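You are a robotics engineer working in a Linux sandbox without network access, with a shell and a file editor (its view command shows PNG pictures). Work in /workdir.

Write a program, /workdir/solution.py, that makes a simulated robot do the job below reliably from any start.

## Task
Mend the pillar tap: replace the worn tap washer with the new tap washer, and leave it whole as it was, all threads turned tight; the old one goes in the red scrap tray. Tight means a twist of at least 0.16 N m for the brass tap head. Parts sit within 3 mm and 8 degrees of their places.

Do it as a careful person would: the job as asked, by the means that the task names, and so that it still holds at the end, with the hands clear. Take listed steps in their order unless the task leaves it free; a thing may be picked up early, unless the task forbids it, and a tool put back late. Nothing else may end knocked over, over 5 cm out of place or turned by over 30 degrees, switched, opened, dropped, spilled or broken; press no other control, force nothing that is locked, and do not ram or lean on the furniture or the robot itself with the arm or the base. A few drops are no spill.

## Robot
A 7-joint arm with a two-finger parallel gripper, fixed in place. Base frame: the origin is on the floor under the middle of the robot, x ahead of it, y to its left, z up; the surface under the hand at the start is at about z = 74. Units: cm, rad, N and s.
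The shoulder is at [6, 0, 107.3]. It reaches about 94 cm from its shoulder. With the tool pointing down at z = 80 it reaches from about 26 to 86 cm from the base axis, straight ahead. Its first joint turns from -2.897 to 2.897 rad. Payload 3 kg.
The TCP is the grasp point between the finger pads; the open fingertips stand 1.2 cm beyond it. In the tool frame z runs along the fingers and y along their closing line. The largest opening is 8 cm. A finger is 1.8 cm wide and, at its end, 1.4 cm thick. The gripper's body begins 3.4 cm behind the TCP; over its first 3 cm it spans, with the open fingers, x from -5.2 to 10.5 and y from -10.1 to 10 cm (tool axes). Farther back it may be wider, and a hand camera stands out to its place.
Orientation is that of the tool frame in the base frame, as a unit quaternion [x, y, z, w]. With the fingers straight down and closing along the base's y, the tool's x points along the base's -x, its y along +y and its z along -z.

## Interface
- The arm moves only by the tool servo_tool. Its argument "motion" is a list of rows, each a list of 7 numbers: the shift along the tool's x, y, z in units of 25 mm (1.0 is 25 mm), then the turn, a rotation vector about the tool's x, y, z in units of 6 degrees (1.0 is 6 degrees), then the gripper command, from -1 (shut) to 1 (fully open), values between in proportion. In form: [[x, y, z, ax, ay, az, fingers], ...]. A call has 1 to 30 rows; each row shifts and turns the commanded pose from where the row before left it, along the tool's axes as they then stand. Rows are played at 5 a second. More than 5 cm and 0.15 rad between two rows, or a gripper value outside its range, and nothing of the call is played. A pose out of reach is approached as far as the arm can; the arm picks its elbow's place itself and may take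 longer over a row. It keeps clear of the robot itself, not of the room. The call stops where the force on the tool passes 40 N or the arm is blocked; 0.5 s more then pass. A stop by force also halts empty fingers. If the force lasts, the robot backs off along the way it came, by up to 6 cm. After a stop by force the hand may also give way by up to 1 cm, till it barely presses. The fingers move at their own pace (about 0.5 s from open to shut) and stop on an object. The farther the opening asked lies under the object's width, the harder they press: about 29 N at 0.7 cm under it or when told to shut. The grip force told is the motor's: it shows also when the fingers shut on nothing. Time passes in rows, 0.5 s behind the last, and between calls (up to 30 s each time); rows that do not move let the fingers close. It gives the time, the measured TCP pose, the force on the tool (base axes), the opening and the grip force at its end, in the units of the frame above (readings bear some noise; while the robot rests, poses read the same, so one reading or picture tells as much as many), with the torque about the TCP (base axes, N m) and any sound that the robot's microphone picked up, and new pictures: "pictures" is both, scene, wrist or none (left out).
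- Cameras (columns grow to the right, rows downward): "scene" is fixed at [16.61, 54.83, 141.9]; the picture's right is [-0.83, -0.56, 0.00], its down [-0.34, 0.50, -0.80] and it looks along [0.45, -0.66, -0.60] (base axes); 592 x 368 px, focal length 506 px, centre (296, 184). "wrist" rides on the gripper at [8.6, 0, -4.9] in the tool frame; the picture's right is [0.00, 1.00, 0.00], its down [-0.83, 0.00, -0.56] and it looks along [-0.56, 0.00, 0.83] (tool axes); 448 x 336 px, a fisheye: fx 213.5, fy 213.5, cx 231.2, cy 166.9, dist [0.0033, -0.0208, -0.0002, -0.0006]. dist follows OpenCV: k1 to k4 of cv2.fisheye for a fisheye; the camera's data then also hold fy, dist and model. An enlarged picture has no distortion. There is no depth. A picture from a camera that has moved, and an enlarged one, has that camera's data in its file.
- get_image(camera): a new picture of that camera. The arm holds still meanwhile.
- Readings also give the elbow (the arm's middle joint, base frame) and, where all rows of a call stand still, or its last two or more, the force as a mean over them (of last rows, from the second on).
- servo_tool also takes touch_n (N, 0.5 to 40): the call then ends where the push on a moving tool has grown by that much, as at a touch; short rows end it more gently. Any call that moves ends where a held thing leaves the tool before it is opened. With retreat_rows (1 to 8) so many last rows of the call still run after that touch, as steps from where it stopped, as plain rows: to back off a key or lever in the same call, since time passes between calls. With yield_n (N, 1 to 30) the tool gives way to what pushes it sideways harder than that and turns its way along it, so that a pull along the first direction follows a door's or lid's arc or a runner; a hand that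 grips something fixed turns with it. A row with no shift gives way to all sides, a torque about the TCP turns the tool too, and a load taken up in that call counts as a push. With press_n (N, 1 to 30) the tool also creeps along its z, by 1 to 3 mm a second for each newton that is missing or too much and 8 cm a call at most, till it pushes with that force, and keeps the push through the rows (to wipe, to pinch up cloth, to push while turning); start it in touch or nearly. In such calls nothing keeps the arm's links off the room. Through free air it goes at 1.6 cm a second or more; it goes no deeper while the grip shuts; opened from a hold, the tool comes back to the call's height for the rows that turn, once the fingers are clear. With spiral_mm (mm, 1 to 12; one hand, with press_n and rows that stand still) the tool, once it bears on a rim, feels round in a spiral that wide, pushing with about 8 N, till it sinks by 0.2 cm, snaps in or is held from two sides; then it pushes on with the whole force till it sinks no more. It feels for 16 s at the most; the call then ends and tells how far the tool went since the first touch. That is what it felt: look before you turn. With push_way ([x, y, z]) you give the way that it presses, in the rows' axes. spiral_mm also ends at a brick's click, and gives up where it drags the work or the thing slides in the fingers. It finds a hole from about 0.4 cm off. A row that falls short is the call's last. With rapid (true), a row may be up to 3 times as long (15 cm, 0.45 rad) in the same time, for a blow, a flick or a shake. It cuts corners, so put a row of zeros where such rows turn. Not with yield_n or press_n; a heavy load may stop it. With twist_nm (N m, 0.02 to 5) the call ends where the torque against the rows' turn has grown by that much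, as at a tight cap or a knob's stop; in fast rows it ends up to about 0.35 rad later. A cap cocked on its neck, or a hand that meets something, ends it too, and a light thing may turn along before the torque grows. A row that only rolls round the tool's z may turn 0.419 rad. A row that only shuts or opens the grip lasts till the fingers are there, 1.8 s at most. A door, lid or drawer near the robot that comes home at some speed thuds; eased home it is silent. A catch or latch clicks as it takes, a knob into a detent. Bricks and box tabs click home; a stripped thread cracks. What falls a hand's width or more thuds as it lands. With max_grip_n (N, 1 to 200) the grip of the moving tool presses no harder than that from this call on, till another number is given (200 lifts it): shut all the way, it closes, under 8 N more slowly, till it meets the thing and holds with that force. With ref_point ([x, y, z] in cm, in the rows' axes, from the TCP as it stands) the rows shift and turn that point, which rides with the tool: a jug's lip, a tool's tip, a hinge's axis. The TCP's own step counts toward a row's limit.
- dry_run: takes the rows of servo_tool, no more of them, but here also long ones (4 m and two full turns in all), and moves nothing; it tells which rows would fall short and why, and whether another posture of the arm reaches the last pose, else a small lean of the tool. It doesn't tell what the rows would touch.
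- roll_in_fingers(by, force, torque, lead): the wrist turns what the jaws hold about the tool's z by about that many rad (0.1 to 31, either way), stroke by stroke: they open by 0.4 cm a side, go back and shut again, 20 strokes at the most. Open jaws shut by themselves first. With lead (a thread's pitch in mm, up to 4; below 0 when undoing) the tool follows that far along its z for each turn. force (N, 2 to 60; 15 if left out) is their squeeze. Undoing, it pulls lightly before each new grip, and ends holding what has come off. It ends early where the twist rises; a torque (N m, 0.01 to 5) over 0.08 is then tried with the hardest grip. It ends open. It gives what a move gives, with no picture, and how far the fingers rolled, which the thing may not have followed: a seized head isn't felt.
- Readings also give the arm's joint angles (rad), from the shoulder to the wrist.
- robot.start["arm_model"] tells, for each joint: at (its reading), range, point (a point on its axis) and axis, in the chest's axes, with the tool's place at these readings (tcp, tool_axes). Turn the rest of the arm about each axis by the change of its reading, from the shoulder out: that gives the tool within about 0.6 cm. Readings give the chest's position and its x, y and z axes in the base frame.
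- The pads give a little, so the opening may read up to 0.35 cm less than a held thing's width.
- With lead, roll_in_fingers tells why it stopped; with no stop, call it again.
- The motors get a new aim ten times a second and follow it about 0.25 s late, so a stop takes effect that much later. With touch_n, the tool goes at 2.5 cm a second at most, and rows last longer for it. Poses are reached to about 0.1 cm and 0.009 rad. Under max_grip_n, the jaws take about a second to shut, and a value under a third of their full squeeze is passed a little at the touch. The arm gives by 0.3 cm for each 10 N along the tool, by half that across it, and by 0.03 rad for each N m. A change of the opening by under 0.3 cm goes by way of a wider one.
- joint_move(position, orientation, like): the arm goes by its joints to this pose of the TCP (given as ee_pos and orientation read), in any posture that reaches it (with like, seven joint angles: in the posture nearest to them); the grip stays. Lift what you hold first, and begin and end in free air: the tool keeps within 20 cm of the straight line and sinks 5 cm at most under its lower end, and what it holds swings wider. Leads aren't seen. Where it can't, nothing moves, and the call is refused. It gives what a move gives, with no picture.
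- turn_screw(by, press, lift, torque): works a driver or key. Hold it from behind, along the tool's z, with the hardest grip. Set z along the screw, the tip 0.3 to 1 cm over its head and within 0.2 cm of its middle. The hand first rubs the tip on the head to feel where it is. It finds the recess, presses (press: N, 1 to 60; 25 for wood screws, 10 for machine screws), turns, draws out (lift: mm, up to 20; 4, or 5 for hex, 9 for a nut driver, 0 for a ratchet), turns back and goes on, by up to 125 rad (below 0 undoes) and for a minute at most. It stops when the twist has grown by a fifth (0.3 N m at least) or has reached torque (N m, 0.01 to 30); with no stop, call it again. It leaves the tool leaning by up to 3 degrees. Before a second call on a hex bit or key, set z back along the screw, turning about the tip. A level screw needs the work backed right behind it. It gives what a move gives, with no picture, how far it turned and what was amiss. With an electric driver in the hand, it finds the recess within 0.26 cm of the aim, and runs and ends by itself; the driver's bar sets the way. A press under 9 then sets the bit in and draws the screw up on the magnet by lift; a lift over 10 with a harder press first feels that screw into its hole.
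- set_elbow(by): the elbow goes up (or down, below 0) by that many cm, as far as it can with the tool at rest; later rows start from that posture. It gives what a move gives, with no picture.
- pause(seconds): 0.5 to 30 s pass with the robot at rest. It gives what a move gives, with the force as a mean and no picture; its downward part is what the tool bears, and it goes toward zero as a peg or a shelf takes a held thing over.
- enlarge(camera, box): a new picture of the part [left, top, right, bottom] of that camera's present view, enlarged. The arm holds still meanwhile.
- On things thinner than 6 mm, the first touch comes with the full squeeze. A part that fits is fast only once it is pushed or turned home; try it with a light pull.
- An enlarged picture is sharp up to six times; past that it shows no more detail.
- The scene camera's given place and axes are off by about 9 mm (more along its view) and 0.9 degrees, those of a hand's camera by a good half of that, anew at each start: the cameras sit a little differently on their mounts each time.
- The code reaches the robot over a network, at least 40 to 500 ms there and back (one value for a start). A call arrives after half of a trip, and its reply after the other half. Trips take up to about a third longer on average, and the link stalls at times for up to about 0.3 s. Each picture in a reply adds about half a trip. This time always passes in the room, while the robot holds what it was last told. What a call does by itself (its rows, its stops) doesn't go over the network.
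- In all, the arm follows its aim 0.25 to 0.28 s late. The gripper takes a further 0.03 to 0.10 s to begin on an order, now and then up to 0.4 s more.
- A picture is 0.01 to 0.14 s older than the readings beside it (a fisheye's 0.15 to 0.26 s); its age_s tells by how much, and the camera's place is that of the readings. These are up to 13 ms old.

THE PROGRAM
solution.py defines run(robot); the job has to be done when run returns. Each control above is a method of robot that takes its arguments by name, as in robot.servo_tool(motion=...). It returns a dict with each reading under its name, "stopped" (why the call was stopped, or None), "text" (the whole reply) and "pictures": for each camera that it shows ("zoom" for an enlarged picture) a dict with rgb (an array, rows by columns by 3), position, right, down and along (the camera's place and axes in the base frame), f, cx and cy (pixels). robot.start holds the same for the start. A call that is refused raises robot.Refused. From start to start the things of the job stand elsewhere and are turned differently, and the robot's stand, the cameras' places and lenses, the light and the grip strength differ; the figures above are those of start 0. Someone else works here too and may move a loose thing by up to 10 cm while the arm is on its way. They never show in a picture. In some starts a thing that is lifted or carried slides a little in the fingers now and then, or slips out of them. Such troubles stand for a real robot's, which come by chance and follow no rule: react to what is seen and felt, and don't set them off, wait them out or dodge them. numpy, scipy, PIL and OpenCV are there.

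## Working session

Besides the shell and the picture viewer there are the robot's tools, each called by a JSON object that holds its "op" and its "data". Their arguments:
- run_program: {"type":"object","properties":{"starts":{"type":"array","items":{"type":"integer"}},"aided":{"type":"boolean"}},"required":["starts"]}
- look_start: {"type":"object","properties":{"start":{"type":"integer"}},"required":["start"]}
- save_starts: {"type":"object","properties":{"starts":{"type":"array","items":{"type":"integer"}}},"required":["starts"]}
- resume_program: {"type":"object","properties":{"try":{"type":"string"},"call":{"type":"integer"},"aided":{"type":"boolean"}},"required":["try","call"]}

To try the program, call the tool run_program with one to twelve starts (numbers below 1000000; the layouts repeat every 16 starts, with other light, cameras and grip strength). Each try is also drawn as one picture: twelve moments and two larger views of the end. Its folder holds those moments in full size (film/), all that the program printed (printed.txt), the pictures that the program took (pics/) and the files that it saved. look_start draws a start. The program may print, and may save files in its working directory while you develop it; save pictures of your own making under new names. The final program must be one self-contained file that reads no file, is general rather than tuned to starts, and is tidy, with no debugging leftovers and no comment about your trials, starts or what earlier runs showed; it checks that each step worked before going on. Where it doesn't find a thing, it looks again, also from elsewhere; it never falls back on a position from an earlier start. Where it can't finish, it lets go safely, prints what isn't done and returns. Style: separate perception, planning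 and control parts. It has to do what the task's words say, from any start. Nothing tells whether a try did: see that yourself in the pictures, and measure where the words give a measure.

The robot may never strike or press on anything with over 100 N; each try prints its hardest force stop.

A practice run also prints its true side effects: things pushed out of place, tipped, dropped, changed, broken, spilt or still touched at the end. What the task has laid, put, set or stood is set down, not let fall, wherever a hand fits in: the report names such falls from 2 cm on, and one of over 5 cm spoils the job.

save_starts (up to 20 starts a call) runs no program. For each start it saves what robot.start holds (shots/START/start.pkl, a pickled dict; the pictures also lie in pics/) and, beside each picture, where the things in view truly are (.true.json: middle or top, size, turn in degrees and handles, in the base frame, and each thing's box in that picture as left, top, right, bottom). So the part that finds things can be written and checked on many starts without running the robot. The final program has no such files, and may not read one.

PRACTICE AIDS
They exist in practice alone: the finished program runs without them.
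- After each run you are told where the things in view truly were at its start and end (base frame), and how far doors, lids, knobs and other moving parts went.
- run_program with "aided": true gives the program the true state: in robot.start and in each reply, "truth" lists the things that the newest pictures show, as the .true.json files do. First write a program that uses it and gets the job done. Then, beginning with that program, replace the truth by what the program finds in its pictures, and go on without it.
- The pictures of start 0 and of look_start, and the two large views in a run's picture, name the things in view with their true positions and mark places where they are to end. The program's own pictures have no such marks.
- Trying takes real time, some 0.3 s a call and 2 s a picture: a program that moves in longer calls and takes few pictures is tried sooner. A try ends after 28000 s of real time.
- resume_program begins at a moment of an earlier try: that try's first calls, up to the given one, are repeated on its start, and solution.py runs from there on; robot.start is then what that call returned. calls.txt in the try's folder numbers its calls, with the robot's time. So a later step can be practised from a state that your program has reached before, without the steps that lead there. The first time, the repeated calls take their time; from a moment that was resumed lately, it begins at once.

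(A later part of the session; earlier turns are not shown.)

```bash
cd /workdir && cat dev/src/3_*.py dev/src/4_*.py
```

```text
# ======================================================================== planning

REACH = (33.0, 83.0)     # from the base's axis, at the table
SHOULDER = np.array([6.0, 0.0, 107.3])
ARM_LENGTH, WRIST_OFFSET, HAND_LENGTH = 71.7, 8.8, 20.7
LOOK_HEIGHT = 13.0       # of the tool over the table
HIGH = 32.0              # clear of the leaflets
STEEP = 1.9              # the slope of a leaflet's face
PITCHES = np.array([-34, -25, -15, 0, 15, 23, 30, 40, 50]) * DEG    # as far as the hand can lean at the table

# These show the cap from all sides and in all parts of the picture; they close in as its place gets surer.
STATIONS = [(0, 0, 14, 80, 0, 0), (3, 5, 10, 40, 0, 0), (-3, 0, 8, 0, 18, 0), (0, 0, 7, 0, -20, 0),
            (0, 0, 5, 0, 0, 20), (0, 0, 5, -40, 0, -20), (0, 0, 3, -80, 0, 0), (0, 0, 2, 0, 0, 0),
            (0, 0, 3, 80, 0, 0), (0, 0, 3, 160, 0, 0)]


def open_width(width):
    return min(8.0, width + 1.4)


def box_distance(boxes, points):
    if not len(points):
        return np.inf
    outside = np.maximum(np.maximum(boxes[:, :1] - points, points - boxes[:, 1:]), 0)
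    return np.sqrt((outside ** 2).sum(2).min())


def lowest_corner(boxes, tool):
    up = tool.axes[2]
    return tool.z + np.minimum(boxes[:, 0] * up, boxes[:, 1] * up).sum(1).min()


def within_reach(point, spare=0.5):
    """The nearest place on the same level that the tool gets to with the fingers down."""
    point = at_height(point * max(1, REACH[0] / gap(point, 0)), point[2])
    rise = point[2] + HAND_LENGTH - SHOULDER[2]
    limit = WRIST_OFFSET + np.sqrt(ARM_LENGTH ** 2 - rise ** 2) - spare
    return at_height(SHOULDER + (point - SHOULDER) * min(1, limit / gap(point, SHOULDER)), point[2])


def raised(tool, z, spare=0.5):
    """The tool at a greater height, drawn in if it would be out of reach there."""
    return Pose(within_reach(at_height(tool.position, z), spare), tool.axes) if z > tool.z else tool


def wrist_allows(tool):
    way = bearing(tool.position)
    return WRIST_RANGE[0] <= tool_angles(tool)[0] - way <= WRIST_RANGE[1] and tool.axes[:, 2] @ heading(way) < 0.45


def survey_poses(point, table):
    """High poses from which the hand's camera sees the table round a point."""
    way = bearing(point)
    return [tool_pose(within_reach(at_height(point - back * heading(way), table + HIGH), 6), way + turn * DEG)
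            for back, turn in ((16, 0), (3, -80), (3, 80))]


def calibration_pose(cap, ahead, left, up, yaw, pitch, roll):
    """The tool's pose at one of the stations round the cap, drawn in if the arm would have to stretch for it."""
    yaw = bearing(cap) + yaw * DEG
    tool = tool_pose(standing(cap, yaw).place([ahead, left, up]), yaw, pitch * DEG, roll * DEG)
    under_wrist = tool.place([0, 0, -HAND_LENGTH]) - HAND_LENGTH * UP
    return tool.shifted(within_reach(under_wrist, 2.0) - under_wrist)


def screwed(pose, angle):
    """A pose on the tap's axis, carried along the thread; a positive angle undoes."""
    return pose.turned(angle * UP).shifted(THREAD_PITCH * angle / (2 * np.pi) * UP)


def nearest_turn(part, pose, yaw):
    """The same pose of an upright part, with the one of its like turns that is nearest to a yaw."""
    return pose @ standing([0, 0, 0], part.symmetry * np.round(wrapped(yaw - pose.yaw) / part.symmetry))


def askew(part, pose, home):
    return abs(wrapped(pose.yaw - home.yaw, part.symmetry)) > 6.5 * DEG


def tool_at(part, pose):
    """The tool at a part's proper grip, its yaw being the part's."""
    return pose @ tool_pose(part.grip_height * UP, 0)


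def best_pitch(part, grip):
    """How far from steady a held part can be put on a table (under 1: it stands), and the tool's pitch for that."""
    options = [(9.0, 0.0)]
    for pitch in np.arange(-50, 81, 2.5) * DEG:
        tool = tool_pose([0, 0, 0], 0, pitch)
        held = tool @ grip
        ground = part.heights(held).min()
        if lowest_corner(HAND, tool) > ground + 0.5 and lowest_corner(finger_boxes(2.0), tool) > ground - 0.2:
            fault = held.tilt / part.steady if held.tilt < part.steady else 2 + abs(held.tilt - part.fallen[0])
            options.append((fault, pitch))
    return min(options)


@dataclass
class Grasp:
    tool: Pose
    opening: float
    width: float = None      # at which the fingers should stop; None where the part turns as they shut


def proper_grasp(part, pose):
    return Grasp(tool_at(part, pose), open_width(part.grip_width), part.grip_width)


class Bench:
    """What stands where on the table, and the room that this leaves the hand."""

    def __init__(self, tap, views):
        self.tap = tap                    # at the table under its axis, x along the spout
        self.table = tap.z
        self.tray = None
        self.parts = {part: standing(tap.position + part.seat * UP) for part in (WORN, HEAD, HANDLE)}
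        for view in views:
            self.tray = find_tray(view, self.table) or self.tray
        self.spares = [at_height(place, self.table) for view in views
                       for place in likely_places(NEW, view, self.table, self.near_tap, self.screens(NEW))
                       if view.shows("table", place - UP + ring(3.0)).mean() > 0.6]
        if self.spares:
            self.parts[NEW] = standing(max(self.spares, key=lambda place: (gap(self.spares, place) < 2).sum()))
        self.map_clutter(views)

    def map_clutter(self, views):
        """Takes whatever else covers the table to rise steeply behind its near edge, as a leaflet does."""
        cells = np.array([self.tap.position + ring(radius, corners=240) for radius in np.arange(1.0, 55.0)])
        flat = cells.reshape(-1, 3)
        known = self.over_board(flat, 1.5) | self.over_tray(flat, 2.0)
        if NEW in self.parts:
            known |= gap(flat, self.parts[NEW].position) < 3
        self.covered = ~(bare_table(views, flat) | known).reshape(cells.shape[:2])
        depth = np.zeros(self.covered.shape)
        for index in range(1, len(depth)):
            depth[index] = (depth[index - 1] + 1) * self.covered[index]
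        self.clutter = (cells + np.minimum(STEEP * depth - 1, 27)[..., None] * UP)[self.covered]

    def near_tap(self, points):
        return gap(points, self.tap.position) < 35

    def is_open(self, points):
        """For each point, whether no stranger stood there at first."""
        rings, spokes = self.covered.shape
        offset = (points - self.tap.position).T
        radius = np.hypot(*offset[:2]).round().astype(int)
        spoke = np.round(bearing(offset) * spokes / (2 * np.pi)).astype(int) % spokes
        fringed = cv2.dilate(self.covered.astype(np.uint8), np.ones((3, 3))) > 0
        free = ~fringed[np.clip(radius - 1, 0, rings - 1), spoke] & (radius < rings)
        return np.any([free] + [gap(points, spare) < 2.5 for spare in self.spares], axis=0)

    def over_board(self, points, margin=0.0):
        along, across, _ = self.tap.local(points).T
        lengthwise = (along > BOARD_ALONG[0] - margin) & (along < BOARD_ALONG[1] + margin)
        return lengthwise & (abs(across) < BOARD_ACROSS + margin)

    def over_tray(self, points, margin=0.0):
        if self.tray is None:
            return np.zeros(np.shape(points)[:-1], bool)
        return (np.abs(self.tray.local(points))[..., :2] < TRAY_SIZE[:2] / 2 + margin).all(-1)

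    def in_tap(self, point):
        return gap(point, self.tap.position) < 3 and point[2] > self.table + 6.5

    def on_tap(self, part, pose):
        return self.in_tap(pose.place(part.middle))

    def grounds(self, part, point):
        """The places at or under a point on which a part may rest."""
        if self.in_tap(point):
            return [self.tap.position + (part.seat + rise) * UP for rise in (0, 0.8, 1.7)]
        heights = [TRAY_FLOOR if self.over_tray(point) else 0] + [BOARD_TOP] * int(self.over_board(point, 2.0))
        return [at_height(point, self.table + height) for height in heights]

    def screens(self, part, point=None):
        """Convex pieces that may hide a part or be taken for it. In the tap, the wall mirrors the washers."""
        if point is not None and self.in_tap(point):
            fixed = [lathe((1.45, WORN.seat), (1.45, RIM_TOP))] if part.sole else []
            others = [other for other, pose in self.parts.items() if not self.on_tap(other, pose)]
        else:
            fixed, others = TAP_BODY, self.parts
        return [self.tap.place(piece) for piece in fixed] + [
            self.parts[other].place(piece) for other in others if other is not part for piece in other.pieces]

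    def suspects(self, part, view, near, most_doubt):
        """Places at which a view may show a part, by its colour or as a small thing; the likeliest first.

        A place is doubted as it lies far from where the part was lost, and as strangers or the colour surround it.
        """
        screens = self.screens(part)
        places = likely_places(part, view, self.table, self.is_open, screens)
        screens.append(self.tap.place(lattice(BOARD_ALONG, [-BOARD_ACROSS, BOARD_ACROSS], [0, BOARD_TOP])))
        if self.tray is not None:
            screens.append(self.tray.place(lattice([-0.5, 0.5], [-0.5, 0.5], [0, 1]) * TRAY_SIZE))
        places += small_things(view, self.table, self.is_open, screens)
        rings = [place + ring(part.size + 1) for place in places]
        doubts = [gap(place, near) + 60 * np.mean(view.shows(part.colour, around) | ~self.is_open(around))
                  for place, around in zip(places, rings)]
        return best_first((-doubt, place) for doubt, place in zip(doubts, places)
                          if doubt < most_doubt and gap(place, within_reach(place)) < 12)

    def obstacles(self, without=None, give=0.0):
        """Points on all that stands on the table; the loose clutter is taken to give way by so much."""
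        clutter = self.clutter - STEEP * give * UP
        column = lathe(*[(2.1, z) for z in np.linspace(BOARD_TOP, RIM_TOP, 8)], corners=12)
        spout = lattice(np.arange(3.0, 9.5), [-0.9, 0, 0.9], [6.0, 7.5, 8.7])
        bend = lattice(np.arange(5.0, 9.5), [-0.6, 0.6], [9.7])
        board = lattice(np.arange(BOARD_ALONG[0], BOARD_ALONG[1] + 0.1), np.arange(-BOARD_ACROSS, BOARD_ACROSS + 0.1),
                        [BOARD_TOP])
        points = [clutter[clutter[:, 2] > self.table - 1.5], self.tap.place(np.vstack([column, spout, bend, board]))]
        points += [pose.place(part.points) for part, pose in self.parts.items() if part is not without]
        if self.tray is not None:
            top = lattice(np.linspace(-0.5, 0.5, 21), np.linspace(-0.5, 0.5, 17), [0.5, 1.0])
            points.append(self.tray.place(top[np.abs(top[:, :2]).max(1) > 0.49] * TRAY_SIZE))
        return np.vstack(points)

    def room(self, tool, boxes, obstacles):
        """The least distance from some boxes that ride with the tool to the table and the obstacles."""
        near = obstacles[gap(obstacles, tool.position) < 26]
        return min(box_distance(boxes, tool.local(near)), lowest_corner(boxes, tool) - self.table)

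    def ease(self, tool, opening, obstacles):
        """How freely the hand comes down to a pose; None where it doesn't fit."""
        if not wrist_allows(tool) or lowest_corner(HAND, tool) < self.table + 0.25:
            return None
        near = obstacles[gap(obstacles, tool.position) < 30]
        body = fingers = np.inf
        for rise in (0, 2, 5, 9):
            points = tool.shifted(rise * UP).local(near)
            body = min(body, box_distance(HAND, points))
            fingers = min(fingers, box_distance(finger_boxes(opening), points))
            if body < 0.3 or fingers < 0.1:
                return None
        yaw, pitch, _ = tool_angles(tool)
        turn = yaw - bearing(tool.position)     # a leaning hand is easiest across the line of the arm
        strain = 0.15 * abs(turn - 20 * DEG) + abs(pitch) * (0.5 + abs(turn - 90 * DEG))
        return min(body, 3.0) + 2 * min(fingers, 1.0) - strain

    def route(self, start, goal, opening, load=None):
        """Up, across and down, with the hand and its load (points in the tool's frame) clear of all."""
        boxes = np.vstack([HAND, finger_boxes(opening)])
        if load is not None:
            boxes = np.vstack([boxes, [[load.min(0), load.max(0)]]])
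        obstacles = self.obstacles()
        z = max(start.z, goal.z)
        while z < self.table + HIGH:
            across = between(raised(start, z), raised(goal, z), 2.0, 0.2)
            at_ends = min(self.room(raised(end, z), boxes, obstacles) for end in (start, goal))
            if min(self.room(pose, boxes, obstacles) for pose in across) > np.clip(at_ends - 0.3, 0.5, 1.5):
                break
            z += 1.5
        return [raised(start, z), raised(goal, z), goal]

    def viewpoints(self, point):
        """Two poses with room for the hand that show a point from different sides, nothing in between."""
        obstacles = self.obstacles()
        screens = obstacles[(gap(obstacles, point) < 15) & (obstacles[:, 2] > point[2] + 1.5)]
        boxes = np.vstack([HAND, finger_boxes(8.0, 0.0)])
        options = []
        for turn in np.arange(-90, 181, 30) * DEG:
            yaw = bearing(point) + turn
            z = max(self.table + LOOK_HEIGHT, point[2] + 4.5)
            tool = tool_pose(within_reach(at_height(point - 2 * heading(yaw), z), 2.0), yaw)
            while tool.z < self.table + HIGH and self.room(tool, boxes, obstacles) < 1.2:
                tool = raised(tool, tool.z + 2, 2.0)
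            sight = point + np.linspace(0.1, 0.9, 12)[:, None] * (tool.place([8.6, 0, -4.9]) - point)
            view = np.linalg.norm(screens[:, None] - sight, axis=2).min(initial=3.5)
            options.append((view - 0.1 * tool.z - 0.2 * abs(turn - 20 * DEG), turn, tool))
        pairs = [pair for pair in itertools.combinations(options, 2) if 80 * DEG < pair[1][1] - pair[0][1] < 160 * DEG]
        return [tool for _, _, tool in max(pairs, key=lambda pair: pair[0][0] + pair[1][0])]

    def free_spots(self, near):
        """Places to put a part down, the best first: close by, in easy reach and well away from everything else."""
        obstacles = self.obstacles()
        spots = self.tap.position + lattice(np.arange(-36, 37, 2.0), np.arange(-36, 37, 2.0), [0])
        spots = spots[(gap(spots, 0) > REACH[0] + 4) & (gap(spots, 0) < REACH[1] - 5)]
        space = np.array([gap(obstacles, spot).min() for spot in spots])
        costs = gap(spots, near) + 5 * np.maximum(11 - space, 0) + 0.7 * np.maximum(abs(gap(spots, 0) - 55) - 8, 0)
        return spots[np.argsort(costs)][space[np.argsort(costs)] > 5]

    def grasps(self, part, pose, goal=None):
        """The proper grips of an upright part, the best first. The wrist must also suit the part's goal."""
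        obstacles = self.obstacles(part)
        options = []
        for spin in np.arange(0, 2 * np.pi - 0.01, part.symmetry):
            turn = standing([0, 0, 0], spin)
            grasp = proper_grasp(part, pose @ turn)
            ease = self.ease(grasp.tool, grasp.opening, obstacles) if pose.tilt < 15 * DEG else None
            if ease is not None and (goal is None or wrist_allows(tool_at(part, goal @ turn))):
                options.append((ease, grasp))
        return best_first(options)

    def over_ground(self, tool, skin):
        """The tool, raised till the fingertips clear what a part lies on or in."""
        ground = max(self.table + RIM_TOP * self.in_tap(skin.mean(0)), skin[:, 2].min())
        return tool.shifted(max(0, ground + 0.15 - lowest_corner(finger_boxes(0.0), tool)) * UP)

    def pinches(self, part, pose):
        """Other grips, for a part that has fallen or stands in a corner; first those that let it be stood up."""
        obstacles = self.obstacles(part)
        skin = pose.place(part.skin)
        options = []
        for rod in part.rods:
            points = pose.place(rod.points)
            along = points[-1] - points[0]
            step = np.pi if gap(along, 0) > 0.3 * np.linalg.norm(along) else 15 * DEG
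            opening = open_width(rod.width)
            boxes = np.vstack([HAND, finger_boxes(opening, rod.width + 0.4)])
            for point, turn, pitch in itertools.product(points, np.arange(0, 2 * np.pi - 0.01, step), PITCHES):
                tool = self.over_ground(tool_pose(point, bearing(along) + turn, pitch), skin)
                ease = self.ease(tool, opening, obstacles) if box_distance(boxes, tool.local(skin)) > 0.12 else None
                if ease is not None:
                    fault, _ = best_pitch(part, tool.inverse() @ pose)
                    score = ease - 5 * min(fault, 2) - 0.3 * gap(point, points[0])
                    options.append((score, Grasp(tool, opening, rod.width)))
        return best_first(options)

    def grabs(self, part, pose, give=0.0):
        """Grips round the middle of a part from any side, which only serve to get it out of a corner."""
        obstacles = self.obstacles(part, give)
        skin = pose.place(part.skin)
        options = []
        for yaw, pitch in itertools.product(np.arange(0, 360, 7.5) * DEG, np.arange(-30, 46, 7.5) * DEG):
            tool = self.over_ground(tool_pose(pose.place(part.balance * UP), yaw, pitch), skin)
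            ahead, across, _ = standing(tool.position, yaw).local(skin).T
            passed = across[abs(ahead) < 1.3 + 3 * abs(np.sin(pitch))]
            tool = tool.shifted((passed.min() + passed.max()) / 2 * heading(yaw + np.pi / 2))
            opening = open_width(np.ptp(passed))
            ease = self.ease(tool, opening, obstacles) if box_distance(HAND, tool.local(skin)) > 0.3 else None
            if ease is not None:
                options.append((ease - 0.5 * opening, Grasp(tool, opening)))
        return best_first(options)

    def set_downs(self, part, grip, width, spot, pitch=None):
        """Tool poses that stand a held part on a spot, or put it there at a given pitch; the best first.

        A part that can't be stood from this grip is laid across the line of the arm, where the next grip can.
        """
        obstacles = self.obstacles()
        fault, pitch = best_pitch(part, grip) if pitch is None else (0, pitch)
        options = []
        for turn in (np.arange(-90, 181, 15) if fault < 1 else np.array([75, 90, 105])) * DEG:
            tool = tool_pose(spot, bearing(spot) + turn, pitch)
            held = tool @ grip
            tool = tool.shifted(at_height(spot - held.place(part.middle), spot[2] - part.heights(held).min()))
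            ease = self.ease(tool, open_width(width), obstacles)
            if ease is not None:
                options.append((ease, tool))
        return best_first(options)


# ========================================================================= control

class Mishap(Exception):
    """Something went wrong that another try may put right."""
    weight = 1


class Impasse(Mishap):
    """A whole search, for a thing or for a grip, has found nothing; that is seldom worth repeating."""
    weight = 9


class Arm:
    """Moves the hand by rows of servo_tool, and keeps track of the pose that it was told."""
    STRAIGHT = 0.47          # the elbow joint's angle in the stretched arm

    def __init__(self, robot):
        self.robot = robot
        self.reading = robot.start
        self.aim = self.pose
        self.fingers = 1.0
        self.holding = 0.0       # the width of what is held

    @property
    def pose(self):
        return Pose(self.reading["ee_pos"], Rotation.from_quat(self.reading["orientation"]).as_matrix())

    @property
    def width(self):
        return self.reading["width"]

    def rows(self, poses):
        rows = []
        for before, after in zip([self.aim] + poses, poses):
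            step = before.inverse() @ after
            turn = Rotation.from_matrix(step.axes).as_rotvec()
            rows.append(np.r_[step.position / 2.5, turn / (6 * DEG), self.fingers].tolist())
        return rows

    def play(self, poses, **options):
        """One call. Returns why it was stopped, if it was."""
        self.reading = self.robot.servo_tool(motion=self.rows(poses), **options)
        stop = self.reading["stopped"] or ""
        elsewhere = stop or "press_n" in options or "out of reach" in self.reading["text"]
        self.aim = self.pose if elsewhere else poses[-1]
        self.check_hold()
        return stop

    def rest(self, seconds=0.5):
        self.reading = self.robot.pause(seconds=seconds)
        self.check_hold()

    def check_hold(self):
        if not self.holding:
            return
        if self.width < 0.3 or "left the tool" in (self.reading["stopped"] or ""):
            self.holding = 0.0
            raise Mishap("the part slipped out of the fingers")
        if abs(self.width - self.holding) > 0.25:
            self.holding = self.width
            raise Mishap("the part slid in the fingers")

    def move(self, goal, pace=4.0, turn=0.13, **guards):
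        """Goes to a pose. Returns False where one of the guards (touch_n, twist_nm) ended the move."""
        for _ in range(8):
            poses = between(self.aim, goal, pace, turn)
            stop = self.play(poses[:30], **guards)
            if not stop and len(poses) <= 30:
                return True
            if stop and "left the tool" not in stop:
                if guards:
                    return False
                break
        raise Mishap(f"the arm was held up ({stop or 'out of reach'})")

    def mind_elbow(self):
        """Puts right an elbow that has gone past straight or swung far out. Returns whether it had to."""
        joints = list(self.reading["joint angles"])
        if joints[3] < self.STRAIGHT - 0.05:
            joints[3] = self.STRAIGHT + 1.0
            self.robot.joint_move(position=self.reading["ee_pos"], orientation=self.reading["orientation"], like=joints)
        elif abs(joints[2]) < 0.9 or self.pose.tilt < 170 * DEG:     # a leaning hand may need the elbow out
            return False
        self.reading = self.robot.set_elbow(by=40)
        self.aim = self.pose
        self.check_hold()
        return True

    def reaches(self, route):
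        poses = [pose for start, goal in zip([self.aim] + route, route) for pose in between(start, goal, 30, 1.0)]
        return "short" not in self.robot.dry_run(motion=self.rows(poses))["text"]

    def comes_down_to(self, tool):
        return self.reaches([tool.shifted(8 * UP), tool])

    def settle(self, goal):
        """Creeps to a pose in free air, and takes up what the joints' friction leaves over."""
        self.move(goal, pace=0.5)
        for _ in range(3):
            miss = goal.position - self.pose.position
            twist = Rotation.from_matrix(goal.axes @ self.pose.axes.T).as_rotvec()
            if np.linalg.norm(miss) < 0.07 and np.linalg.norm(twist) < 0.012:
                break
            self.aim = goal.shifted(-0.6 * miss).turned(-0.6 * twist)
            self.move(goal)

    def press(self, force, seconds=5, **options):
        """Pushes along the fingers, giving way to the side."""
        self.play([self.aim] * int(5 * seconds), press_n=force, **(options or {"yield_n": 1}))

    def open(self, width):
        self.fingers = float(np.clip(width / 4 - 1, -1, 1))
        self.holding = 0.0
        self.play([self.aim])

    def close(self, squeeze):
        self.fingers = -1.0
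        self.play([self.aim] * 3, max_grip_n=squeeze)
        self.holding = self.width if self.width > 0.3 else 0.0


class Eyes:
    """Takes pictures and hands them out as views."""

    def __init__(self, robot, arm):
        self.robot, self.arm = robot, arm
        self.lens = robot.start["pictures"]["wrist"]
        self.on_tool = arm.pose.inverse() @ told_pose(self.lens)
        self.hues = {name: table_hue(picture["rgb"]) for name, picture in robot.start["pictures"].items()}
        self.mounts = {name: Pose([0, 0, 0]) for name in self.hues}

    def view(self, picture, camera):
        view = View(picture, self.hues[camera], self.mounts[camera])
        if camera == "wrist":
            view.mark_hand(self.arm.pose, self.arm.width)
        return view

    def overview(self, camera="wrist"):
        return self.view(self.robot.get_image(camera=camera)["pictures"][camera], camera)

    def close_up(self, point, radius):
        self.arm.rest()
        camera = Camera(self.lens, self.arm.pose @ self.on_tool @ self.mounts["wrist"])
        size = np.array(np.shape(self.lens["rgb"])[1::-1]) - 1
        half = np.clip(radius * camera.scale(point), 37, size[1] / 2 - 1)
        middle = np.clip(camera.project(point), half, size - half)
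        box = np.r_[middle - half, middle + half].round().astype(int).tolist()
        return self.view(self.robot.enlarge(camera="wrist", box=box)["pictures"]["zoom"], "wrist")
```

```bash
cd /workdir && sed -n 1,300p dev/src/5_*.py
```

```text
# ============================================================================= job

PATIENCE = 25            # the weight of mishaps after which a step is given up
STROKE = 183 * DEG       # of the wrist on the head
TIGHT = 0.36             # N m; well over the least that counts as tight


class Job:
    def __init__(self, robot):
        self.troubles = (Mishap, robot.Refused, ValueError, cv2.error)    # the last two: a picture that makes no sense
        self.arm = Arm(robot)
        self.eyes = Eyes(robot, self.arm)
        self.bench = None
        self.homes = {}      # part: its pose in the whole tap
        self.lost = {}       # part: where it was last known to be
        self.held = None     # the part in the hand,
        self.grip = None     # its pose in the tool's frame,
        self.lean = None     # and, where that pose is unsure, the pitch at which it was picked up
        self.dropped = set()  # parts that have fallen to where they are
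        self.foiled = []     # tool poses at which a grip has failed
        self.doubted = []    # places from which a part has seemed to move

    def run(self):
        steps = [("find the tap", self.find_tap),
                 ("take the handle off", self.take_handle_off),
                 ("take the head out", self.take_head_out),
                 ("put the worn washer in the scrap tray", self.scrap_worn_washer),
                 ("put the new washer in", self.fit_new_washer),
                 ("screw the head in tight", self.fit_head),
                 ("push the handle on", self.fit_handle),
                 ("see that the worn washer is still in the tray", self.scrap_worn_washer)]
        try:
            while steps and self.persist(*steps[0]):
                steps.pop(0)
        finally:
            self.withdraw()
            print("Not done: " + "; ".join(name for name, _ in steps) if steps else "The tap is mended.")

    def persist(self, name, step):
        """Tries a step, with the hand emptied before each new try."""
        patience = PATIENCE
        while patience > 0:
            try:
                self.empty_hand()
                step()
                return True
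            except self.troubles as trouble:
                print(f"While trying to {name}: {trouble}")
                patience -= getattr(trouble, "weight", Mishap.weight)
        return False

    def empty_hand(self):
        """Notes a part that has slipped out as lost, and puts down one that is still held."""
        part = self.held
        if part is None:
            return
        if not self.arm.holding:
            self.lost[part] = self.arm.pose.position
            self.dropped.add(part)
            self.held = None
        elif not self.bench.on_tap(part, self.arm.pose @ self.grip) or self.lifts_freely():
            self.check_grip()
            self.lift()
            self.park()
        else:
            self.release()

    def withdraw(self):
        """Lets go of whatever is held, on a free spot or else straight below, and takes the hand up."""
        arm = self.arm
        table = self.bench.table if self.bench else TABLE_GUESS

        def lower():
            if arm.holding:
                arm.move(arm.aim.lifted_to(table), pace=0.4, touch_n=2.5)
                arm.open(open_width(arm.width))

        def rise():
            arm.move(raised(arm.aim, table + HIGH), pace=2.0)

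        for step in (self.empty_hand, lower, rise):
            try:
                step()
            except self.troubles as trouble:
                print(f"While letting go: {trouble}")

    # ---- the steps

    def find_tap(self):
        """Finds the tap, and measures it and the hand camera's mount on the handle's blue cap."""
        views, cap = self.search_tap()
        self.bench = self.map_bench(views, cap)
        sightings = []
        boxes = np.vstack([HAND, finger_boxes(8.0)])
        for station in STATIONS:
            tool = calibration_pose(cap, *station)
            if self.bench.room(tool, boxes, self.bench.obstacles()) < 0.7 or not self.arm.reaches([tool]):
                continue
            self.travel(tool)
            close_up = self.eyes.close_up(cap - 0.5 * UP, 4.0)
            pixel = cap_pixel(close_up, cap)
            if pixel is None:
                continue
            mount, place, misfit = calibrate([*sightings, (close_up, pixel)], cap)
            if misfit < 0.1:
                sightings.append((close_up, pixel))
                cap, self.eyes.mounts["wrist"] = place, mount
                for view in views + [view for view, _ in sightings]:
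                    view.remount(mount)
                self.bench = self.map_bench(views, cap)
        if len(sightings) < 6:
            raise Mishap("too few close views agree on the blue cap")
        self.homes[HANDLE] = self.bench.parts[HANDLE] = handle_under([view for view, _ in sightings], cap)

    def take_handle_off(self):
        pose = self.locate(HANDLE)
        if self.bench.on_tap(HANDLE, pose):
            self.pick_up(HANDLE, pose)
            self.park()
            self.confirm(HANDLE, lambda pose: not self.bench.on_tap(HANDLE, pose), "is still on the tap")

    def take_head_out(self):
        pose = self.locate(HEAD)
        self.homes.setdefault(HEAD, standing(self.bench.tap.position + HEAD.seat * UP, pose.yaw))
        if self.bench.on_tap(HEAD, pose):
            if self.in_thread(pose):
                self.unscrew(pose)
                self.lift()
            else:
                self.pick_up(HEAD, pose)
            self.park()
            self.confirm(HEAD, lambda pose: not self.bench.on_tap(HEAD, pose), "is still on the tap")

    def scrap_worn_washer(self):
        pose = self.locate(WORN)
        if not self.bench.on_tap(WORN, pose):
            self.find_tray()
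            if self.in_tray(pose) and WORN not in self.dropped:
                return
        self.dropped.discard(WORN)
        self.pick_up(WORN, pose)
        tray = self.find_tray().position
        if not self.set_down(tray + TRAY_FLOOR * UP, lambda: gap(self.find_tray(go=False).position, tray) < 1):
            raise Mishap("the tray has moved or has no room for the hand")
        self.confirm(WORN, self.in_tray, "isn't in the tray")

    def fit_new_washer(self):
        home = standing(self.bench.tap.position + NEW.seat * UP)

        def seated(pose):
            top = pose.place(NEW.height * UP) - home.place(NEW.height * UP)
            return abs(top[2]) < 0.25 and gap(top, 0) < 0.35

        pose = self.locate(NEW)
        if seated(pose) and NEW not in self.dropped:
            return
        self.fetch(NEW, pose)
        home = standing(home.position, (tool_pose(home.position, bearing(home.position)) @ self.grip).yaw)
        self.offer(home, RIM_TOP - NEW.seat)
        self.push_home(home, 0.15)
        self.release()
        self.confirm(NEW, seated, "isn't seated")

    def fit_head(self):
        """The thread ends at the turn at which it was started, so a head that ends askew is started anew."""
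        home = self.homes[HEAD]
        self.seat_head(home)
        for _ in range(2):
            if askew(HEAD, self.bench.parts[HEAD], home):
                self.take_head_out()
                self.seat_head(home)

    def seat_head(self, home):
        pose = self.locate(HEAD)
        if self.in_thread(pose):
            self.grip_hexagon(pose, 140 * DEG)
        else:
            if not self.bench.on_tap(HEAD, pose):
                self.fit_new_washer()      # sees that it is still seated
            self.fetch(HEAD, pose, home)
            self.offer(home, NEW.seat + NEW.height - HEAD.seat)
        self.push_home(home, 0.8)
        pose = self.arm.pose @ self.grip
        self.screw_in(standing(at_height(home.position, pose.z), pose.yaw))
        self.release()
        self.confirm(HEAD, lambda pose: abs(pose.z - home.z) < 0.2, "isn't down on its seat")

    def fit_handle(self):
        home = self.homes[HANDLE]

        def in_place(pose):
            return (gap(pose.position, home.position) < 0.25 and abs(pose.z - home.z) < 0.17 and pose.tilt < 5 * DEG
                    and not askew(HANDLE, pose, home))

        pose = self.locate(HANDLE)
        if in_place(pose) and HANDLE not in self.dropped:
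            return
        self.fetch(HANDLE, pose, home)
        self.offer(home, HEAD.seat + HEAD.height - HANDLE.seat)
        self.push_home(home, 0.6)
        self.arm.move(self.arm.aim.shifted(-1.0 * UP), pace=0.1, touch_n=10)
        self.release()
        self.confirm(HANDLE, in_place, "isn't in its place")

    # ---- looking

    def search_tap(self):
        """Views from round the tap and the rough place of its cap; sweeps the table if no picture shows it."""
        arm, eyes = self.arm, self.eyes
        first = [eyes.overview("wrist"), eyes.overview("scene")]
        arm.move(raised(arm.aim, TABLE_GUESS + HIGH))
        tried = []
        for way in [None] + [angle * DEG for angle in (0, 45, 90, -45, -90)]:
            if way is not None:
                arm.move(tool_pose(at_height(45 * heading(way), TABLE_GUESS + HIGH + 5), way))
                first = [eyes.overview("wrist"), eyes.overview("scene")]
            for guess in guess_tap(first)[:3]:
                if any(gap(guess, other) < 6 for other in tried):
                    continue
                tried.append(guess)
                views = []
                for tool in survey_poses(guess, TABLE_GUESS):
                    arm.move(tool)
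                    views.append(eyes.overview())
                cap = find_cap(views)
                if cap is not None and gap(cap, guess) < 12:
                    return first[:1] + views, cap
        raise Impasse("no tap is in sight")

    @staticmethod
    def map_bench(views, cap):
        foot = cap - CAP_TOP * UP
        return Bench(standing(foot, find_spout(views, foot)), views)

    def look_round(self, near):
        """Overviews from here, then from higher up: of a place, and of the table round the tap."""
        yield self.eyes.overview()
        tap = self.bench.tap.position
        side = 22 * heading(bearing(tap) + np.pi / 2)
        for point in (near, tap, 0.75 * tap + side, 0.75 * tap - side):
            for tool in survey_poses(point, self.bench.table):
                self.travel(tool)
                yield self.eyes.overview()
        yield self.eyes.overview("scene")

    def find_tray(self, go=True):
        bench = self.bench
        if go and bench.tray is not None:
            self.travel(bench.viewpoints(bench.tray.position)[0])
        for view in self.look_round((bench.tray or bench.tap).position):
            tray = find_tray(view, bench.table)
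            if tray is not None:
                bench.tray = tray
                return tray
        raise Impasse("the scrap tray isn't in sight")

    def locate(self, part):
        """The part's pose, looked for where it should be, and then wherever its colour shows."""
        bench = self.bench
        if part in bench.parts and part not in self.lost:
            near = bench.parts[part].place(part.middle)
            if self.inspect(part, near, bench.parts[part]):
                return bench.parts[part]
            self.lost[part] = near
        near = self.lost.setdefault(part, bench.tap.position)
        yaw = (bench.parts.get(part) or self.homes.get(part) or bench.tap).yaw
        bench.parts[part] = standing(bench.tap.position + (part.seat + 1) * UP, yaw)    # most in the way there
        tap_top = bench.tap.position + (part.seat + part.middle[2]) * UP
        self.view_from(bench.viewpoints(at_height(near, bench.table))[0])
        tried = []
        for turn, view in enumerate(self.look_round(near)):
            for place in bench.suspects(part, view, near, most_doubt=35 + 6 * turn)[:3] + [tap_top]:
                if all(np.linalg.norm(place - other) > 2.5 for other in tried):
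                    tried.append(place)
                    if self.inspect(part, place):
                        del self.lost[part]
                        if bench.over_tray(bench.parts[part].position, 7.0):    # the fall may have pushed the tray
                            self.find_tray()
                        return bench.parts[part]
        raise Impasse(f"the {part.name} isn't in sight")

    def view_from(self, tool):
        self.travel(tool)
        if self.held is None and self.arm.fingers < 1:
            self.arm.open(8.0)

    def inspect(self, part, near, expected=None):
        """Measures the part's pose near a place, from two sides. Returns whether it is there."""
        bench = self.bench
        yaw = tool_angles(self.arm.aim)[0]
        views = []
        for tool in sorted(bench.viewpoints(near), key=lambda tool: abs(tool_angles(tool)[0] - yaw)):
            self.view_from(tool)
            views.append(self.eyes.close_up(near, part.size + (1.5 if expected else 3.5)))
        places, screens = bench.grounds(part, near), bench.screens(part, near)
        pose = measure_pose(part, views, places, expected, screens, bench.in_tap(near))
        if pose is None:
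            return False
```

```bash
cd /workdir && sed -n 300,560p dev/src/5_*.py; cat dev/x_drop4.py; cat dev/tail.py
```

```text
            return False
        if pose.tilt < (15 if part.sole and bench.on_tap(part, pose) else 6) * DEG:
            pose = standing(pose.place(part.grip_height * UP) - part.grip_height * UP, pose.yaw)
            pose = nearest_turn(part, pose, bench.parts[part].yaw)
        bench.parts[part] = pose
        return True

    def confirm(self, part, test, fault):
        if not test(self.locate(part)):
            raise Mishap(f"the {part.name} {fault}")

    def in_tray(self, pose):
        return self.bench.over_tray(pose.place(WORN.middle), -0.8) and pose.z < self.bench.table + 2

    def in_thread(self, pose):
        seat = self.bench.tap.position + HEAD.seat * UP
        return gap(pose.position, seat) < 0.4 and pose.z - seat[2] < 0.75

    def check_still(self, part, pose):
        """Makes sure that a part is still at the pose that was measured.

        One look from close by can mislead, so a pose that was doubted and has been measured again is believed.
        """
        middle = pose.place(part.middle)
        if self.bench.on_tap(part, pose) or any(np.linalg.norm(middle - place) < 0.2 for place in self.doubted):
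            return
        view = self.eyes.close_up(middle, part.size + 1)
        outlines = Outlines(part, [view], middle, part.size + 0.5, blind=self.bench.screens(part))
        now = outlines.fit(pose, np.array([0.1, 0.1, 0.01, 0.01, 0.01, 0.02]), softness=FINE)
        least = 0.2 if part is HANDLE and pose.tilt > np.pi / 2 else 0.5    # bare chrome mirrors the fingers
        shift = np.linalg.norm(view.project(now.place(part.middle)) - view.project(middle)) / view.scale(middle)
        if outlines.match(now) < least or shift > 0.3:
            self.doubted.append(middle)
            raise Mishap(f"the {part.name} has moved")

    def check_grip(self):
        """Looks how the held part sits in the fingers now."""
        part = self.held
        if self.lean is not None:
            return
        view = self.eyes.close_up((self.arm.pose @ self.grip).place(part.middle), part.size + 1.5)
        seen = estimate_grip(part, view, self.arm.pose, self.grip)
        if np.linalg.norm(seen.place(part.points) - self.grip.place(part.points), axis=1).max() > 0.25:
            self.grip = seen

    # ---- handling

    def travel(self, goal):
        arm = self.arm
        load = self.grip.place(self.held.points) if self.held else None
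        pace = 2.5 if self.held else 4.0
        for pose in self.bench.route(arm.aim, goal, arm.width if self.held else 4 * arm.fingers + 4, load):
            shift, turn = np.abs(pose.position - arm.aim.position).max(), np.abs(pose.axes - arm.aim.axes).max()
            if shift > 0.01 or turn > 1e-3:
                arm.move(pose, pace)
                if arm.mind_elbow():
                    arm.move(pose, pace)

    def pick_up(self, part, pose):
        """Lifts a part by whatever grip will do; the last of them may brush a leaflet that the part lies against."""
        bench = self.bench
        for grips in (bench.grasps, bench.pinches, bench.grabs, functools.partial(bench.grabs, give=2.5)):
            if self.take(part, pose, grips(part, pose)):
                return
        self.foiled = []
        raise Impasse(f"the hand doesn't fit round the {part.name}")

    def fetch(self, part, pose, goal=None):
        """Lifts a part by its proper grip; one that lies or is hemmed in is first stood in the open."""
        for _ in range(5):
            if self.take(part, pose, self.bench.grasps(part, pose, goal)):
                return
            self.pick_up(part, pose)
            self.park()
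            pose = self.locate(part)
        raise Mishap(f"the {part.name} can't be stood up")

    def take(self, part, pose, grasps):
        """Lifts a part by the first of these grips that the arm reaches, if there is one."""
        for grasp in grasps:
            if not any(alike(grasp.tool, tool) for tool in self.foiled) and self.arm.comes_down_to(grasp.tool):
                self.grasp(part, pose, grasp)
                self.lift()
                return True
        return False

    def grasp(self, part, pose, grasp):
        arm, tool = self.arm, grasp.tool
        clear = part.heights(pose).max() + 0.8 - lowest_corner(finger_boxes(grasp.opening), tool)
        self.travel(tool.shifted((clear + 1.5) * UP))
        arm.open(grasp.opening)
        self.check_still(part, pose)
        arm.settle(tool.shifted(clear * UP))
        if arm.move(tool, pace=0.4, touch_n=5):
            arm.settle(tool)
        elif arm.pose.z > tool.z + 0.3:
            self.foiled.append(tool)
            arm.move(arm.aim.shifted(clear * UP), pace=1.0)
            raise Mishap(f"the fingers met something on their way to the {part.name}")
        self.check_still(part, pose)
        self.shut_on(part, pose, grasp)

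    def shut_on(self, part, pose, grasp):
        arm = self.arm
        miss = grasp.tool.local(arm.pose.position) * [part is not HANDLE, 0, 1]    # the pads centre the part
        arm.close(part.squeeze)
        if not arm.holding or abs(arm.width - (grasp.width or arm.width)) > 0.3:
            self.foiled.append(grasp.tool)
            arm.open(max(open_width(arm.width), grasp.opening))
            raise Mishap(f"the fingers didn't shut on the {part.name}")
        self.held, self.grip = part, (grasp.tool.inverse() @ pose).shifted(-miss)
        self.lean = None if grasp.width else tool_angles(grasp.tool)[1]
        self.bench.parts.pop(part, None)

    def lift(self):
        """Draws the held part straight up, slowly while it may still be in the tap."""
        arm = self.arm
        pose = arm.aim @ self.grip
        if self.bench.on_tap(self.held, pose):
            top = {HANDLE: HEAD.seat + HEAD.height, HEAD: WORN.seat + WORN.height}.get(self.held, RIM_TOP)
            arm.move(arm.aim.shifted(max(0.5, self.bench.table + top + 0.5 - pose.z) * UP), pace=0.3)
        arm.move(arm.aim.shifted(1.5 * UP), pace=1.0)

    def lifts_freely(self):
        """A light pull; the tool stays where it was if the held part is fast."""
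        arm = self.arm
        start = arm.aim
        if arm.move(start.shifted(0.5 * UP), pace=0.1, touch_n=4.5):
            return True
        arm.move(start)
        return False

    def release(self):
        arm, part = self.arm, self.held
        pose = self.bench.parts[part] = arm.pose @ self.grip
        self.held = None
        self.dropped.discard(part)
        arm.open(open_width(arm.width))
        arm.move(arm.aim.lifted_to(max(arm.aim.z + 1, part.heights(pose).max() + 2.5)), pace=1.5)
        if pose.tilt > 6 * DEG or self.lean is not None:
            self.lost[part] = pose.place(part.middle)

    def park(self):
        """Puts the held part on a free spot of the table."""
        spots = self.bench.free_spots(self.arm.aim.position)
        if self.lean is not None or best_pitch(self.held, self.grip)[0] > 1:
            spots = spots[gap(spots, self.arm.aim.position) > 7]     # it won't be easier to stand up where it lay
        while len(spots):
            spot = spots[0]
            if self.set_down(spot, lambda: self.is_bare(spot)):
                return
            spots = spots[gap(spots, spot) > 5]
        self.travel(raised(self.arm.aim, self.bench.table + LOOK_HEIGHT + 5, spare=8))    # the arm is freer there
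        raise Mishap("no free spot is in reach")

    def is_bare(self, spot):
        """Whether the hand's camera shows bare table round a spot, as far as it sees."""
        view = self.eyes.overview()
        points = spot + np.vstack([ring(2.0), ring(4.0)])
        hidden = ~view.heeded([(self.arm.pose @ self.grip).place(self.held.points)])
        return view.marked(view.mask("table") | hidden | ~view.lit, points, outside=True).mean() > 0.9

    def set_down(self, spot, still_free):
        """Lowers the held part till it touches, and lets go. Returns False where the spot won't do."""
        arm, part = self.arm, self.held
        for looked in (False, True):
            options = self.bench.set_downs(part, self.grip, arm.width, spot, self.lean)
            tool = next(filter(arm.comes_down_to, options), None)
            if tool is None:
                return False
            self.travel(tool.shifted(7 * UP))
            if not looked:
                self.check_grip()
        if not still_free():
            return False
        arm.move(tool.shifted(2.5 * UP), pace=1.5)
        reserve = 1.0 + max(0, lowest_corner(finger_boxes(arm.width), tool) - spot[2])
        for _ in range(3):       # a touch that comes early must come again before it is believed
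            if arm.move(tool.shifted(-reserve * UP), pace=0.2, touch_n=2.5):
                raise Mishap(f"the {part.name} didn't come down on anything")
            if arm.pose.z < tool.z + 0.4:
                break
        self.release()
        return True

    def offer(self, home, depth):
        """Brings the held part just over its place in the tap, into which it goes by depth."""
        part = self.held
        self.travel((home @ self.grip.inverse()).shifted((depth + 2.5) * UP))
        self.check_grip()
        tool = home @ self.grip.inverse()
        upright = -tool.axes[2, 2] > np.cos(8 * DEG)
        if not upright or np.linalg.norm(home.local(tool.position) - part.grip_height * UP) > 0.7:
            raise Mishap(f"the {part.name} has shifted in the fingers")
        self.arm.settle(tool.shifted((depth + 0.4) * UP))

    def push_home(self, home, within):
        """Presses the held part gently into the tap, till its foot is within so much of its home."""
        for options in ({}, {}, {"spiral_mm": 4}):
            self.arm.press(4, **options)
            if (self.arm.pose @ self.grip).z - home.z < within:
                return
        raise Mishap(f"the {self.held.name} doesn't go into its place")

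    def grip_hexagon(self, pose, turn):
        """Grips the head where it sits in the tap, with the wrist near a turn from the line of the arm."""
        arm = self.arm
        grasp = proper_grasp(HEAD, nearest_turn(HEAD, pose, bearing(pose.position) + turn))
        if self.held is None:
            self.grasp(HEAD, pose, grasp)
        else:
            self.held = None
            self.bench.parts[HEAD] = pose
            arm.open(grasp.opening)
            arm.move(grasp.tool, turn=0.4)
            arm.settle(grasp.tool)
            self.shut_on(HEAD, pose, grasp)
        return grasp.tool

    def unscrew(self, pose):
        """Undoes the head by half turns, till a light pull lifts it. Near the thread's end, it pulls more often."""
        for _ in range(12):
            tool = self.grip_hexagon(pose, -40 * DEG)
            near_end = pose.z - self.homes[HEAD].z > 2.2 * THREAD_PITCH
            for angle in np.linspace(0, STROKE, 7) if near_end else [STROKE]:
                self.arm.move(screwed(tool, angle), turn=0.2)
                if self.lifts_freely():
                    return
            pose = screwed(pose, STROKE)
        raise Mishap("the head doesn't come out")

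    def screw_in(self, pose):
        """Runs the head in by half turns till it bites, then tightens it degree by degree."""
        arm = self.arm
        for _ in range(12):
            tool = self.grip_hexagon(pose, 140 * DEG)
            if not arm.move(screwed(tool, -STROKE), turn=0.15, twist_nm=0.1):
                break
            pose = screwed(pose, -STROKE)
        for _ in range(35):
            arm.move(arm.aim.turned(-1.5 * DEG * UP))
            if arm.reading["wrist_torque"][2] > TIGHT:
                return
        raise Mishap("the head doesn't come tight")


def run(robot):
    Job(robot).run()
MAXCALLS = 2200
def EXPERIMENT(job):
    rng = np.random.default_rng(int(np.asarray(job.arm.robot.start['pictures']['wrist']['rgb']).sum()))
    left = {WORN: 0, NEW: 0, HEAD: 3, HANDLE: 0}; travel = job.travel; arm = job.arm
    def risky(goal):
        part = job.held
        if part is None or not left[part]: return travel(goal)
        b = job.bench; off = gap(arm.aim.position, b.tap.position) < 3; on = gap(goal.position, b.tap.position) < 3
        if off == on or False: return travel(goal)
        left[part] -= 1
        top, end, _ = b.route(arm.aim, goal, arm.width, job.grip.place(part.points))
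        path = [top] + between(top, end, 0.5, 1); share = 0; share = share if off else 1 - share
        arm.move(top, 2.5)
        arm.move(path[int(share * (len(path) - 1))].turned(rng.normal(0, 0.5, 3) * DEG * [1, 1, 0]), 2.5)
        arm.fingers = (arm.width + 0.45) / 4 - 1; arm.holding = 0
        arm.move(path[int(min(1, share + 0) * (len(path) - 1))], 2.5)
        arm.rest(1.0)
        log('DROP', part.name, 'off' if off else 'on', 'share', share, 'call', CALLS[0])
        raise Mishap('let go')
    job.travel = risky
    job.run()


# ------------------------------------------------------------------ dev only
import builtins, pickle, time, traceback, base64
np.set_printoptions(precision=2, suppress=True, linewidth=220)
LOG = open('log.txt', 'w')
MAXCALLS = 1100; TRUTH = {}; SHOTS = []; CALLS = [0]
NAMES = {HANDLE: ('cross handle', 45), HEAD: ('brass tap head', 90), WORN: ('worn tap washer', 0), NEW: ('new tap washer', 0)}
def log(*a): builtins.print(*a, file=LOG, flush=True)
SAID = set()
def print(*a):
    log('SAY', *a)
    t = ' '.join(map(str, a))
    if t[:90] not in SAID: SAID.add(t[:90]); builtins.print(t[:130])
class Spy:
    def __init__(s, r): s.r = r; s.last = s.start = r.start; s.Refused = r.Refused
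    def __getattr__(s, name):
        def call(**k):
            CALLS[0] += 1
            if CALLS[0] > MAXCALLS: raise RuntimeError('too many calls')
            l = getattr(s.r, name)(**k)
            if l.get('ee_pos') is not None: s.last = l
            for t in l.get('truth', []):
                if 'centre' in t: TRUTH[t['name']] = t
            for c, p in (l.get('pictures') or {}).items():
                SHOTS.append(dict(pic=p, tag=f'{CALLS[0]} {c}', K=dict(TRUTH), w=s.last['width'], p=s.last['ee_pos'], q=s.last['orientation']))
            opts = {a: b for a, b in k.items() if a != 'motion'}
            if name == 'servo_tool':
                P = Pose(l['ee_pos'], Rotation.from_quat(l['orientation']).as_matrix())
                heard = [x for x in l['text'].split('\n') if x.startswith('heard')]
                log(f"  {CALLS[0]} n={len(k['motion'])} {opts or ''} p={P.position} a={(tool_angles(P)/DEG).round(1)} F={l['force']} Tz={l['wrist_torque'][2]} w={l['width']} g={l['finger_force']} q={np.array(l['joint angles'])} e={l['elbow'][2]}" + ' OOR' * ('out of reach' in l['text']), (l['stopped'] or '')[:70], *heard)
            elif name == 'dry_run': log(f"  {CALLS[0]} dry", l['text'][:400].replace('\n', ' | '))
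            return l
        return call
def against(part, pose):
    t = TRUTH.get(NAMES[part][0])
    if pose is None or t is None: return ''
    return f"err={pose.place(part.middle) - t['centre']} tilt={pose.tilt/DEG:.1f}/{t['tilt']} dyaw={wrapped(pose.yaw - (t['yaw'] + NAMES[part][1]) * DEG, part.symmetry)/DEG:.1f}"
def wrap(owner, name, after):
    f = owner[name] if isinstance(owner, dict) else getattr(owner, name)
    def g(*a, **k):
        t0 = time.process_time(); r = f(*a, **k); after(r, time.process_time() - t0, *a); return r
    owner.__setitem__(name, g) if isinstance(owner, dict) else setattr(owner, name, g)
class LM(list):
    def __getitem__(s, i): v = max(s, default=0); s.clear(); return v
LASTMATCH = LM()
wrap(Outlines, 'match', lambda r, t, *a: LASTMATCH.append(r))
_still = Job.check_still
def still(job, *a):
    try: _still(job, *a)
    finally: m = LASTMATCH[0]; m and log(f'  still {m:.2f}')
Job.check_still = still
_grasp = Job.grasp
def grasp(job, part, pose, g):
    if g.width != part.grip_width or g.tool.tilt < 3: log('PINCH' if g.width else f'GRAB open {g.opening:.1f}', part.name, 'at', pose.local(g.tool.position), 'angles', tool_angles(g.tool) / DEG, 'then', np.array(best_pitch(part, g.tool.inverse() @ pose)) / [1, DEG])
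    _grasp(job, part, pose, g)
Job.grasp = grasp
wrap(globals(), 'upright_handle', lambda r, t, *a: r and log(f'ESTc handle at call {CALLS[0]}', r.position, against(HANDLE, r), f'match=1.00 {t:.1f}s'))
for _n in ('track_pose', 'search_pose', 'washer_in_bore'): wrap(globals(), _n, lambda r, t, part, *a, _n=_n: log(f'EST{_n[0]} {part.name} at call {CALLS[0]}', None if r is None else r.position, against(part, r), f'match={LASTMATCH[0]:.2f} {t:.1f}s'))
def _grip(r, t, part, view, tool, grip):
    log(f'GRIP {part.name} at call {CALLS[0]}', None if r is None else f"shift={r.place(part.middle) - grip.place(part.middle)} swing={Rotation.from_matrix(r.axes @ grip.axes.T).as_rotvec()/DEG}", 'new', r and against(part, tool @ r), 'old', against(part, tool @ grip), f'match={LASTMATCH[0]:.2f} {t:.1f}s')
wrap(globals(), 'estimate_grip', _grip)
wrap(globals(), 'calibrate', lambda r, t, s, c: log('CAL', len(s), r[0].position, Rotation.from_matrix(r[0].axes).as_rotvec() / DEG, 'cap', r[1], 'true', TRUTH.get('cross handle', {}).get('centre'), f'misfit {r[2]:.3f}'))
def pack(job):
    P = lambda p: None if p is None else (p.position, p.axes)
    b = job.bench
    return dict(call=CALLS[0], aim=P(job.arm.aim), fingers=job.arm.fingers, holding=job.arm.holding, hues=job.eyes.hues, mount=P(job.eyes.mounts['wrist']), on_tool=P(job.eyes.on_tool),
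                lens={k: (v if k != 'rgb' else None) for k, v in job.eyes.lens.items()}, homes={k.name: P(v) for k, v in job.homes.items()}, lost={k.name: v for k, v in job.lost.items()},
                held=job.held and job.held.name, grip=P(job.grip), tap=P(b.tap), tray=P(b.tray), parts={k.name: P(v) for k, v in b.parts.items()}, covered=b.covered, spares=b.spares, clutter=b.clutter.astype(np.float16))
def unpack(robot, s):
    P = lambda p: None if p is None else Pose(*p); N = {p.name: p for p in NAMES}
    job = Job.__new__(Job); job.troubles = (Mishap, robot.Refused); CALLS[0] = s['call']
    job.arm = a = Arm.__new__(Arm); a.robot = robot; a.reading = robot.start; a.aim = P(s['aim']); a.fingers = s['fingers']; a.holding = s['holding'] and robot.start['width']
    job.eyes = e = Eyes.__new__(Eyes); e.robot, e.arm = robot, a; e.lens = dict(s['lens'], rgb=np.zeros((336, 448, 3))); e.on_tool = P(s['on_tool']); e.hues = s['hues']; e.mounts = dict(scene=Pose([0, 0, 0]), wrist=P(s['mount']))
    job.bench = b = Bench.__new__(Bench); b.tap = P(s['tap']); b.table = b.tap.z; b.tray = P(s['tray']); b.parts = {N[k]: P(v) for k, v in s['parts'].items()}; b.spares = s.get('spares', []); b.covered = s['covered'] if 'covered' in s else cover(b, s); b.clutter = s['clutter'].astype(float)
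    job.homes = {N[k]: P(v) for k, v in s['homes'].items()}; job.lost = {N[k]: v for k, v in s['lost'].items()}; job.held = s['held'] and N[s['held']]; job.grip = P(s['grip'])
    for k, v in vars(FRESH).items():
        if k[0] != '_': vars(job).setdefault(k, v)
    return job
class FRESH: foiled = []; doubted = []; lean = None; dropped = set(); rethreads = 0
def cover(b, s):
    c = np.zeros((54, 240), bool); o = s['clutter'].astype(float) - b.tap.position
    c[np.hypot(o[:, 0], o[:, 1]).round().astype(int) - 1, np.round(np.arctan2(o[:, 1], o[:, 0]) * 240 / 2 / np.pi).astype(int) % 240] = True
    return c
POINTS = []; SKIP = []
_empty = Job.empty_hand; _persist = Job.persist; STEP = ['']
def persist(job, name, step):
    if SKIP:
        if name != SKIP[0]: return True
        SKIP.clear()
    STEP[0] = name; return _persist(job, name, step)
def empty_hand(job):
    if job.bench is not None:
        POINTS.append(dict(pack(job), step=STEP[0])); log(f'STEP {STEP[0]} POINT call={CALLS[0]} t={job.arm.reading["t"]}')
    _empty(job)
Job.persist = persist; Job.empty_hand = empty_hand
STATE = None; EXPERIMENT = None
def run(robot):
    spy = Spy(robot)
    try:
        if STATE:
            s = pickle.loads(base64.b64decode(STATE)); job = unpack(spy, s); SKIP.append(s['step'])
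        else: job = Job(spy)
        EXPERIMENT(job) if EXPERIMENT else job.run()
    except Exception:
        log(traceback.format_exc()); print(traceback.format_exc()[-150:])
    pickle.dump(POINTS, open('points.pkl', 'wb')); pickle.dump(SHOTS, open('shots.pkl', 'wb'))
```

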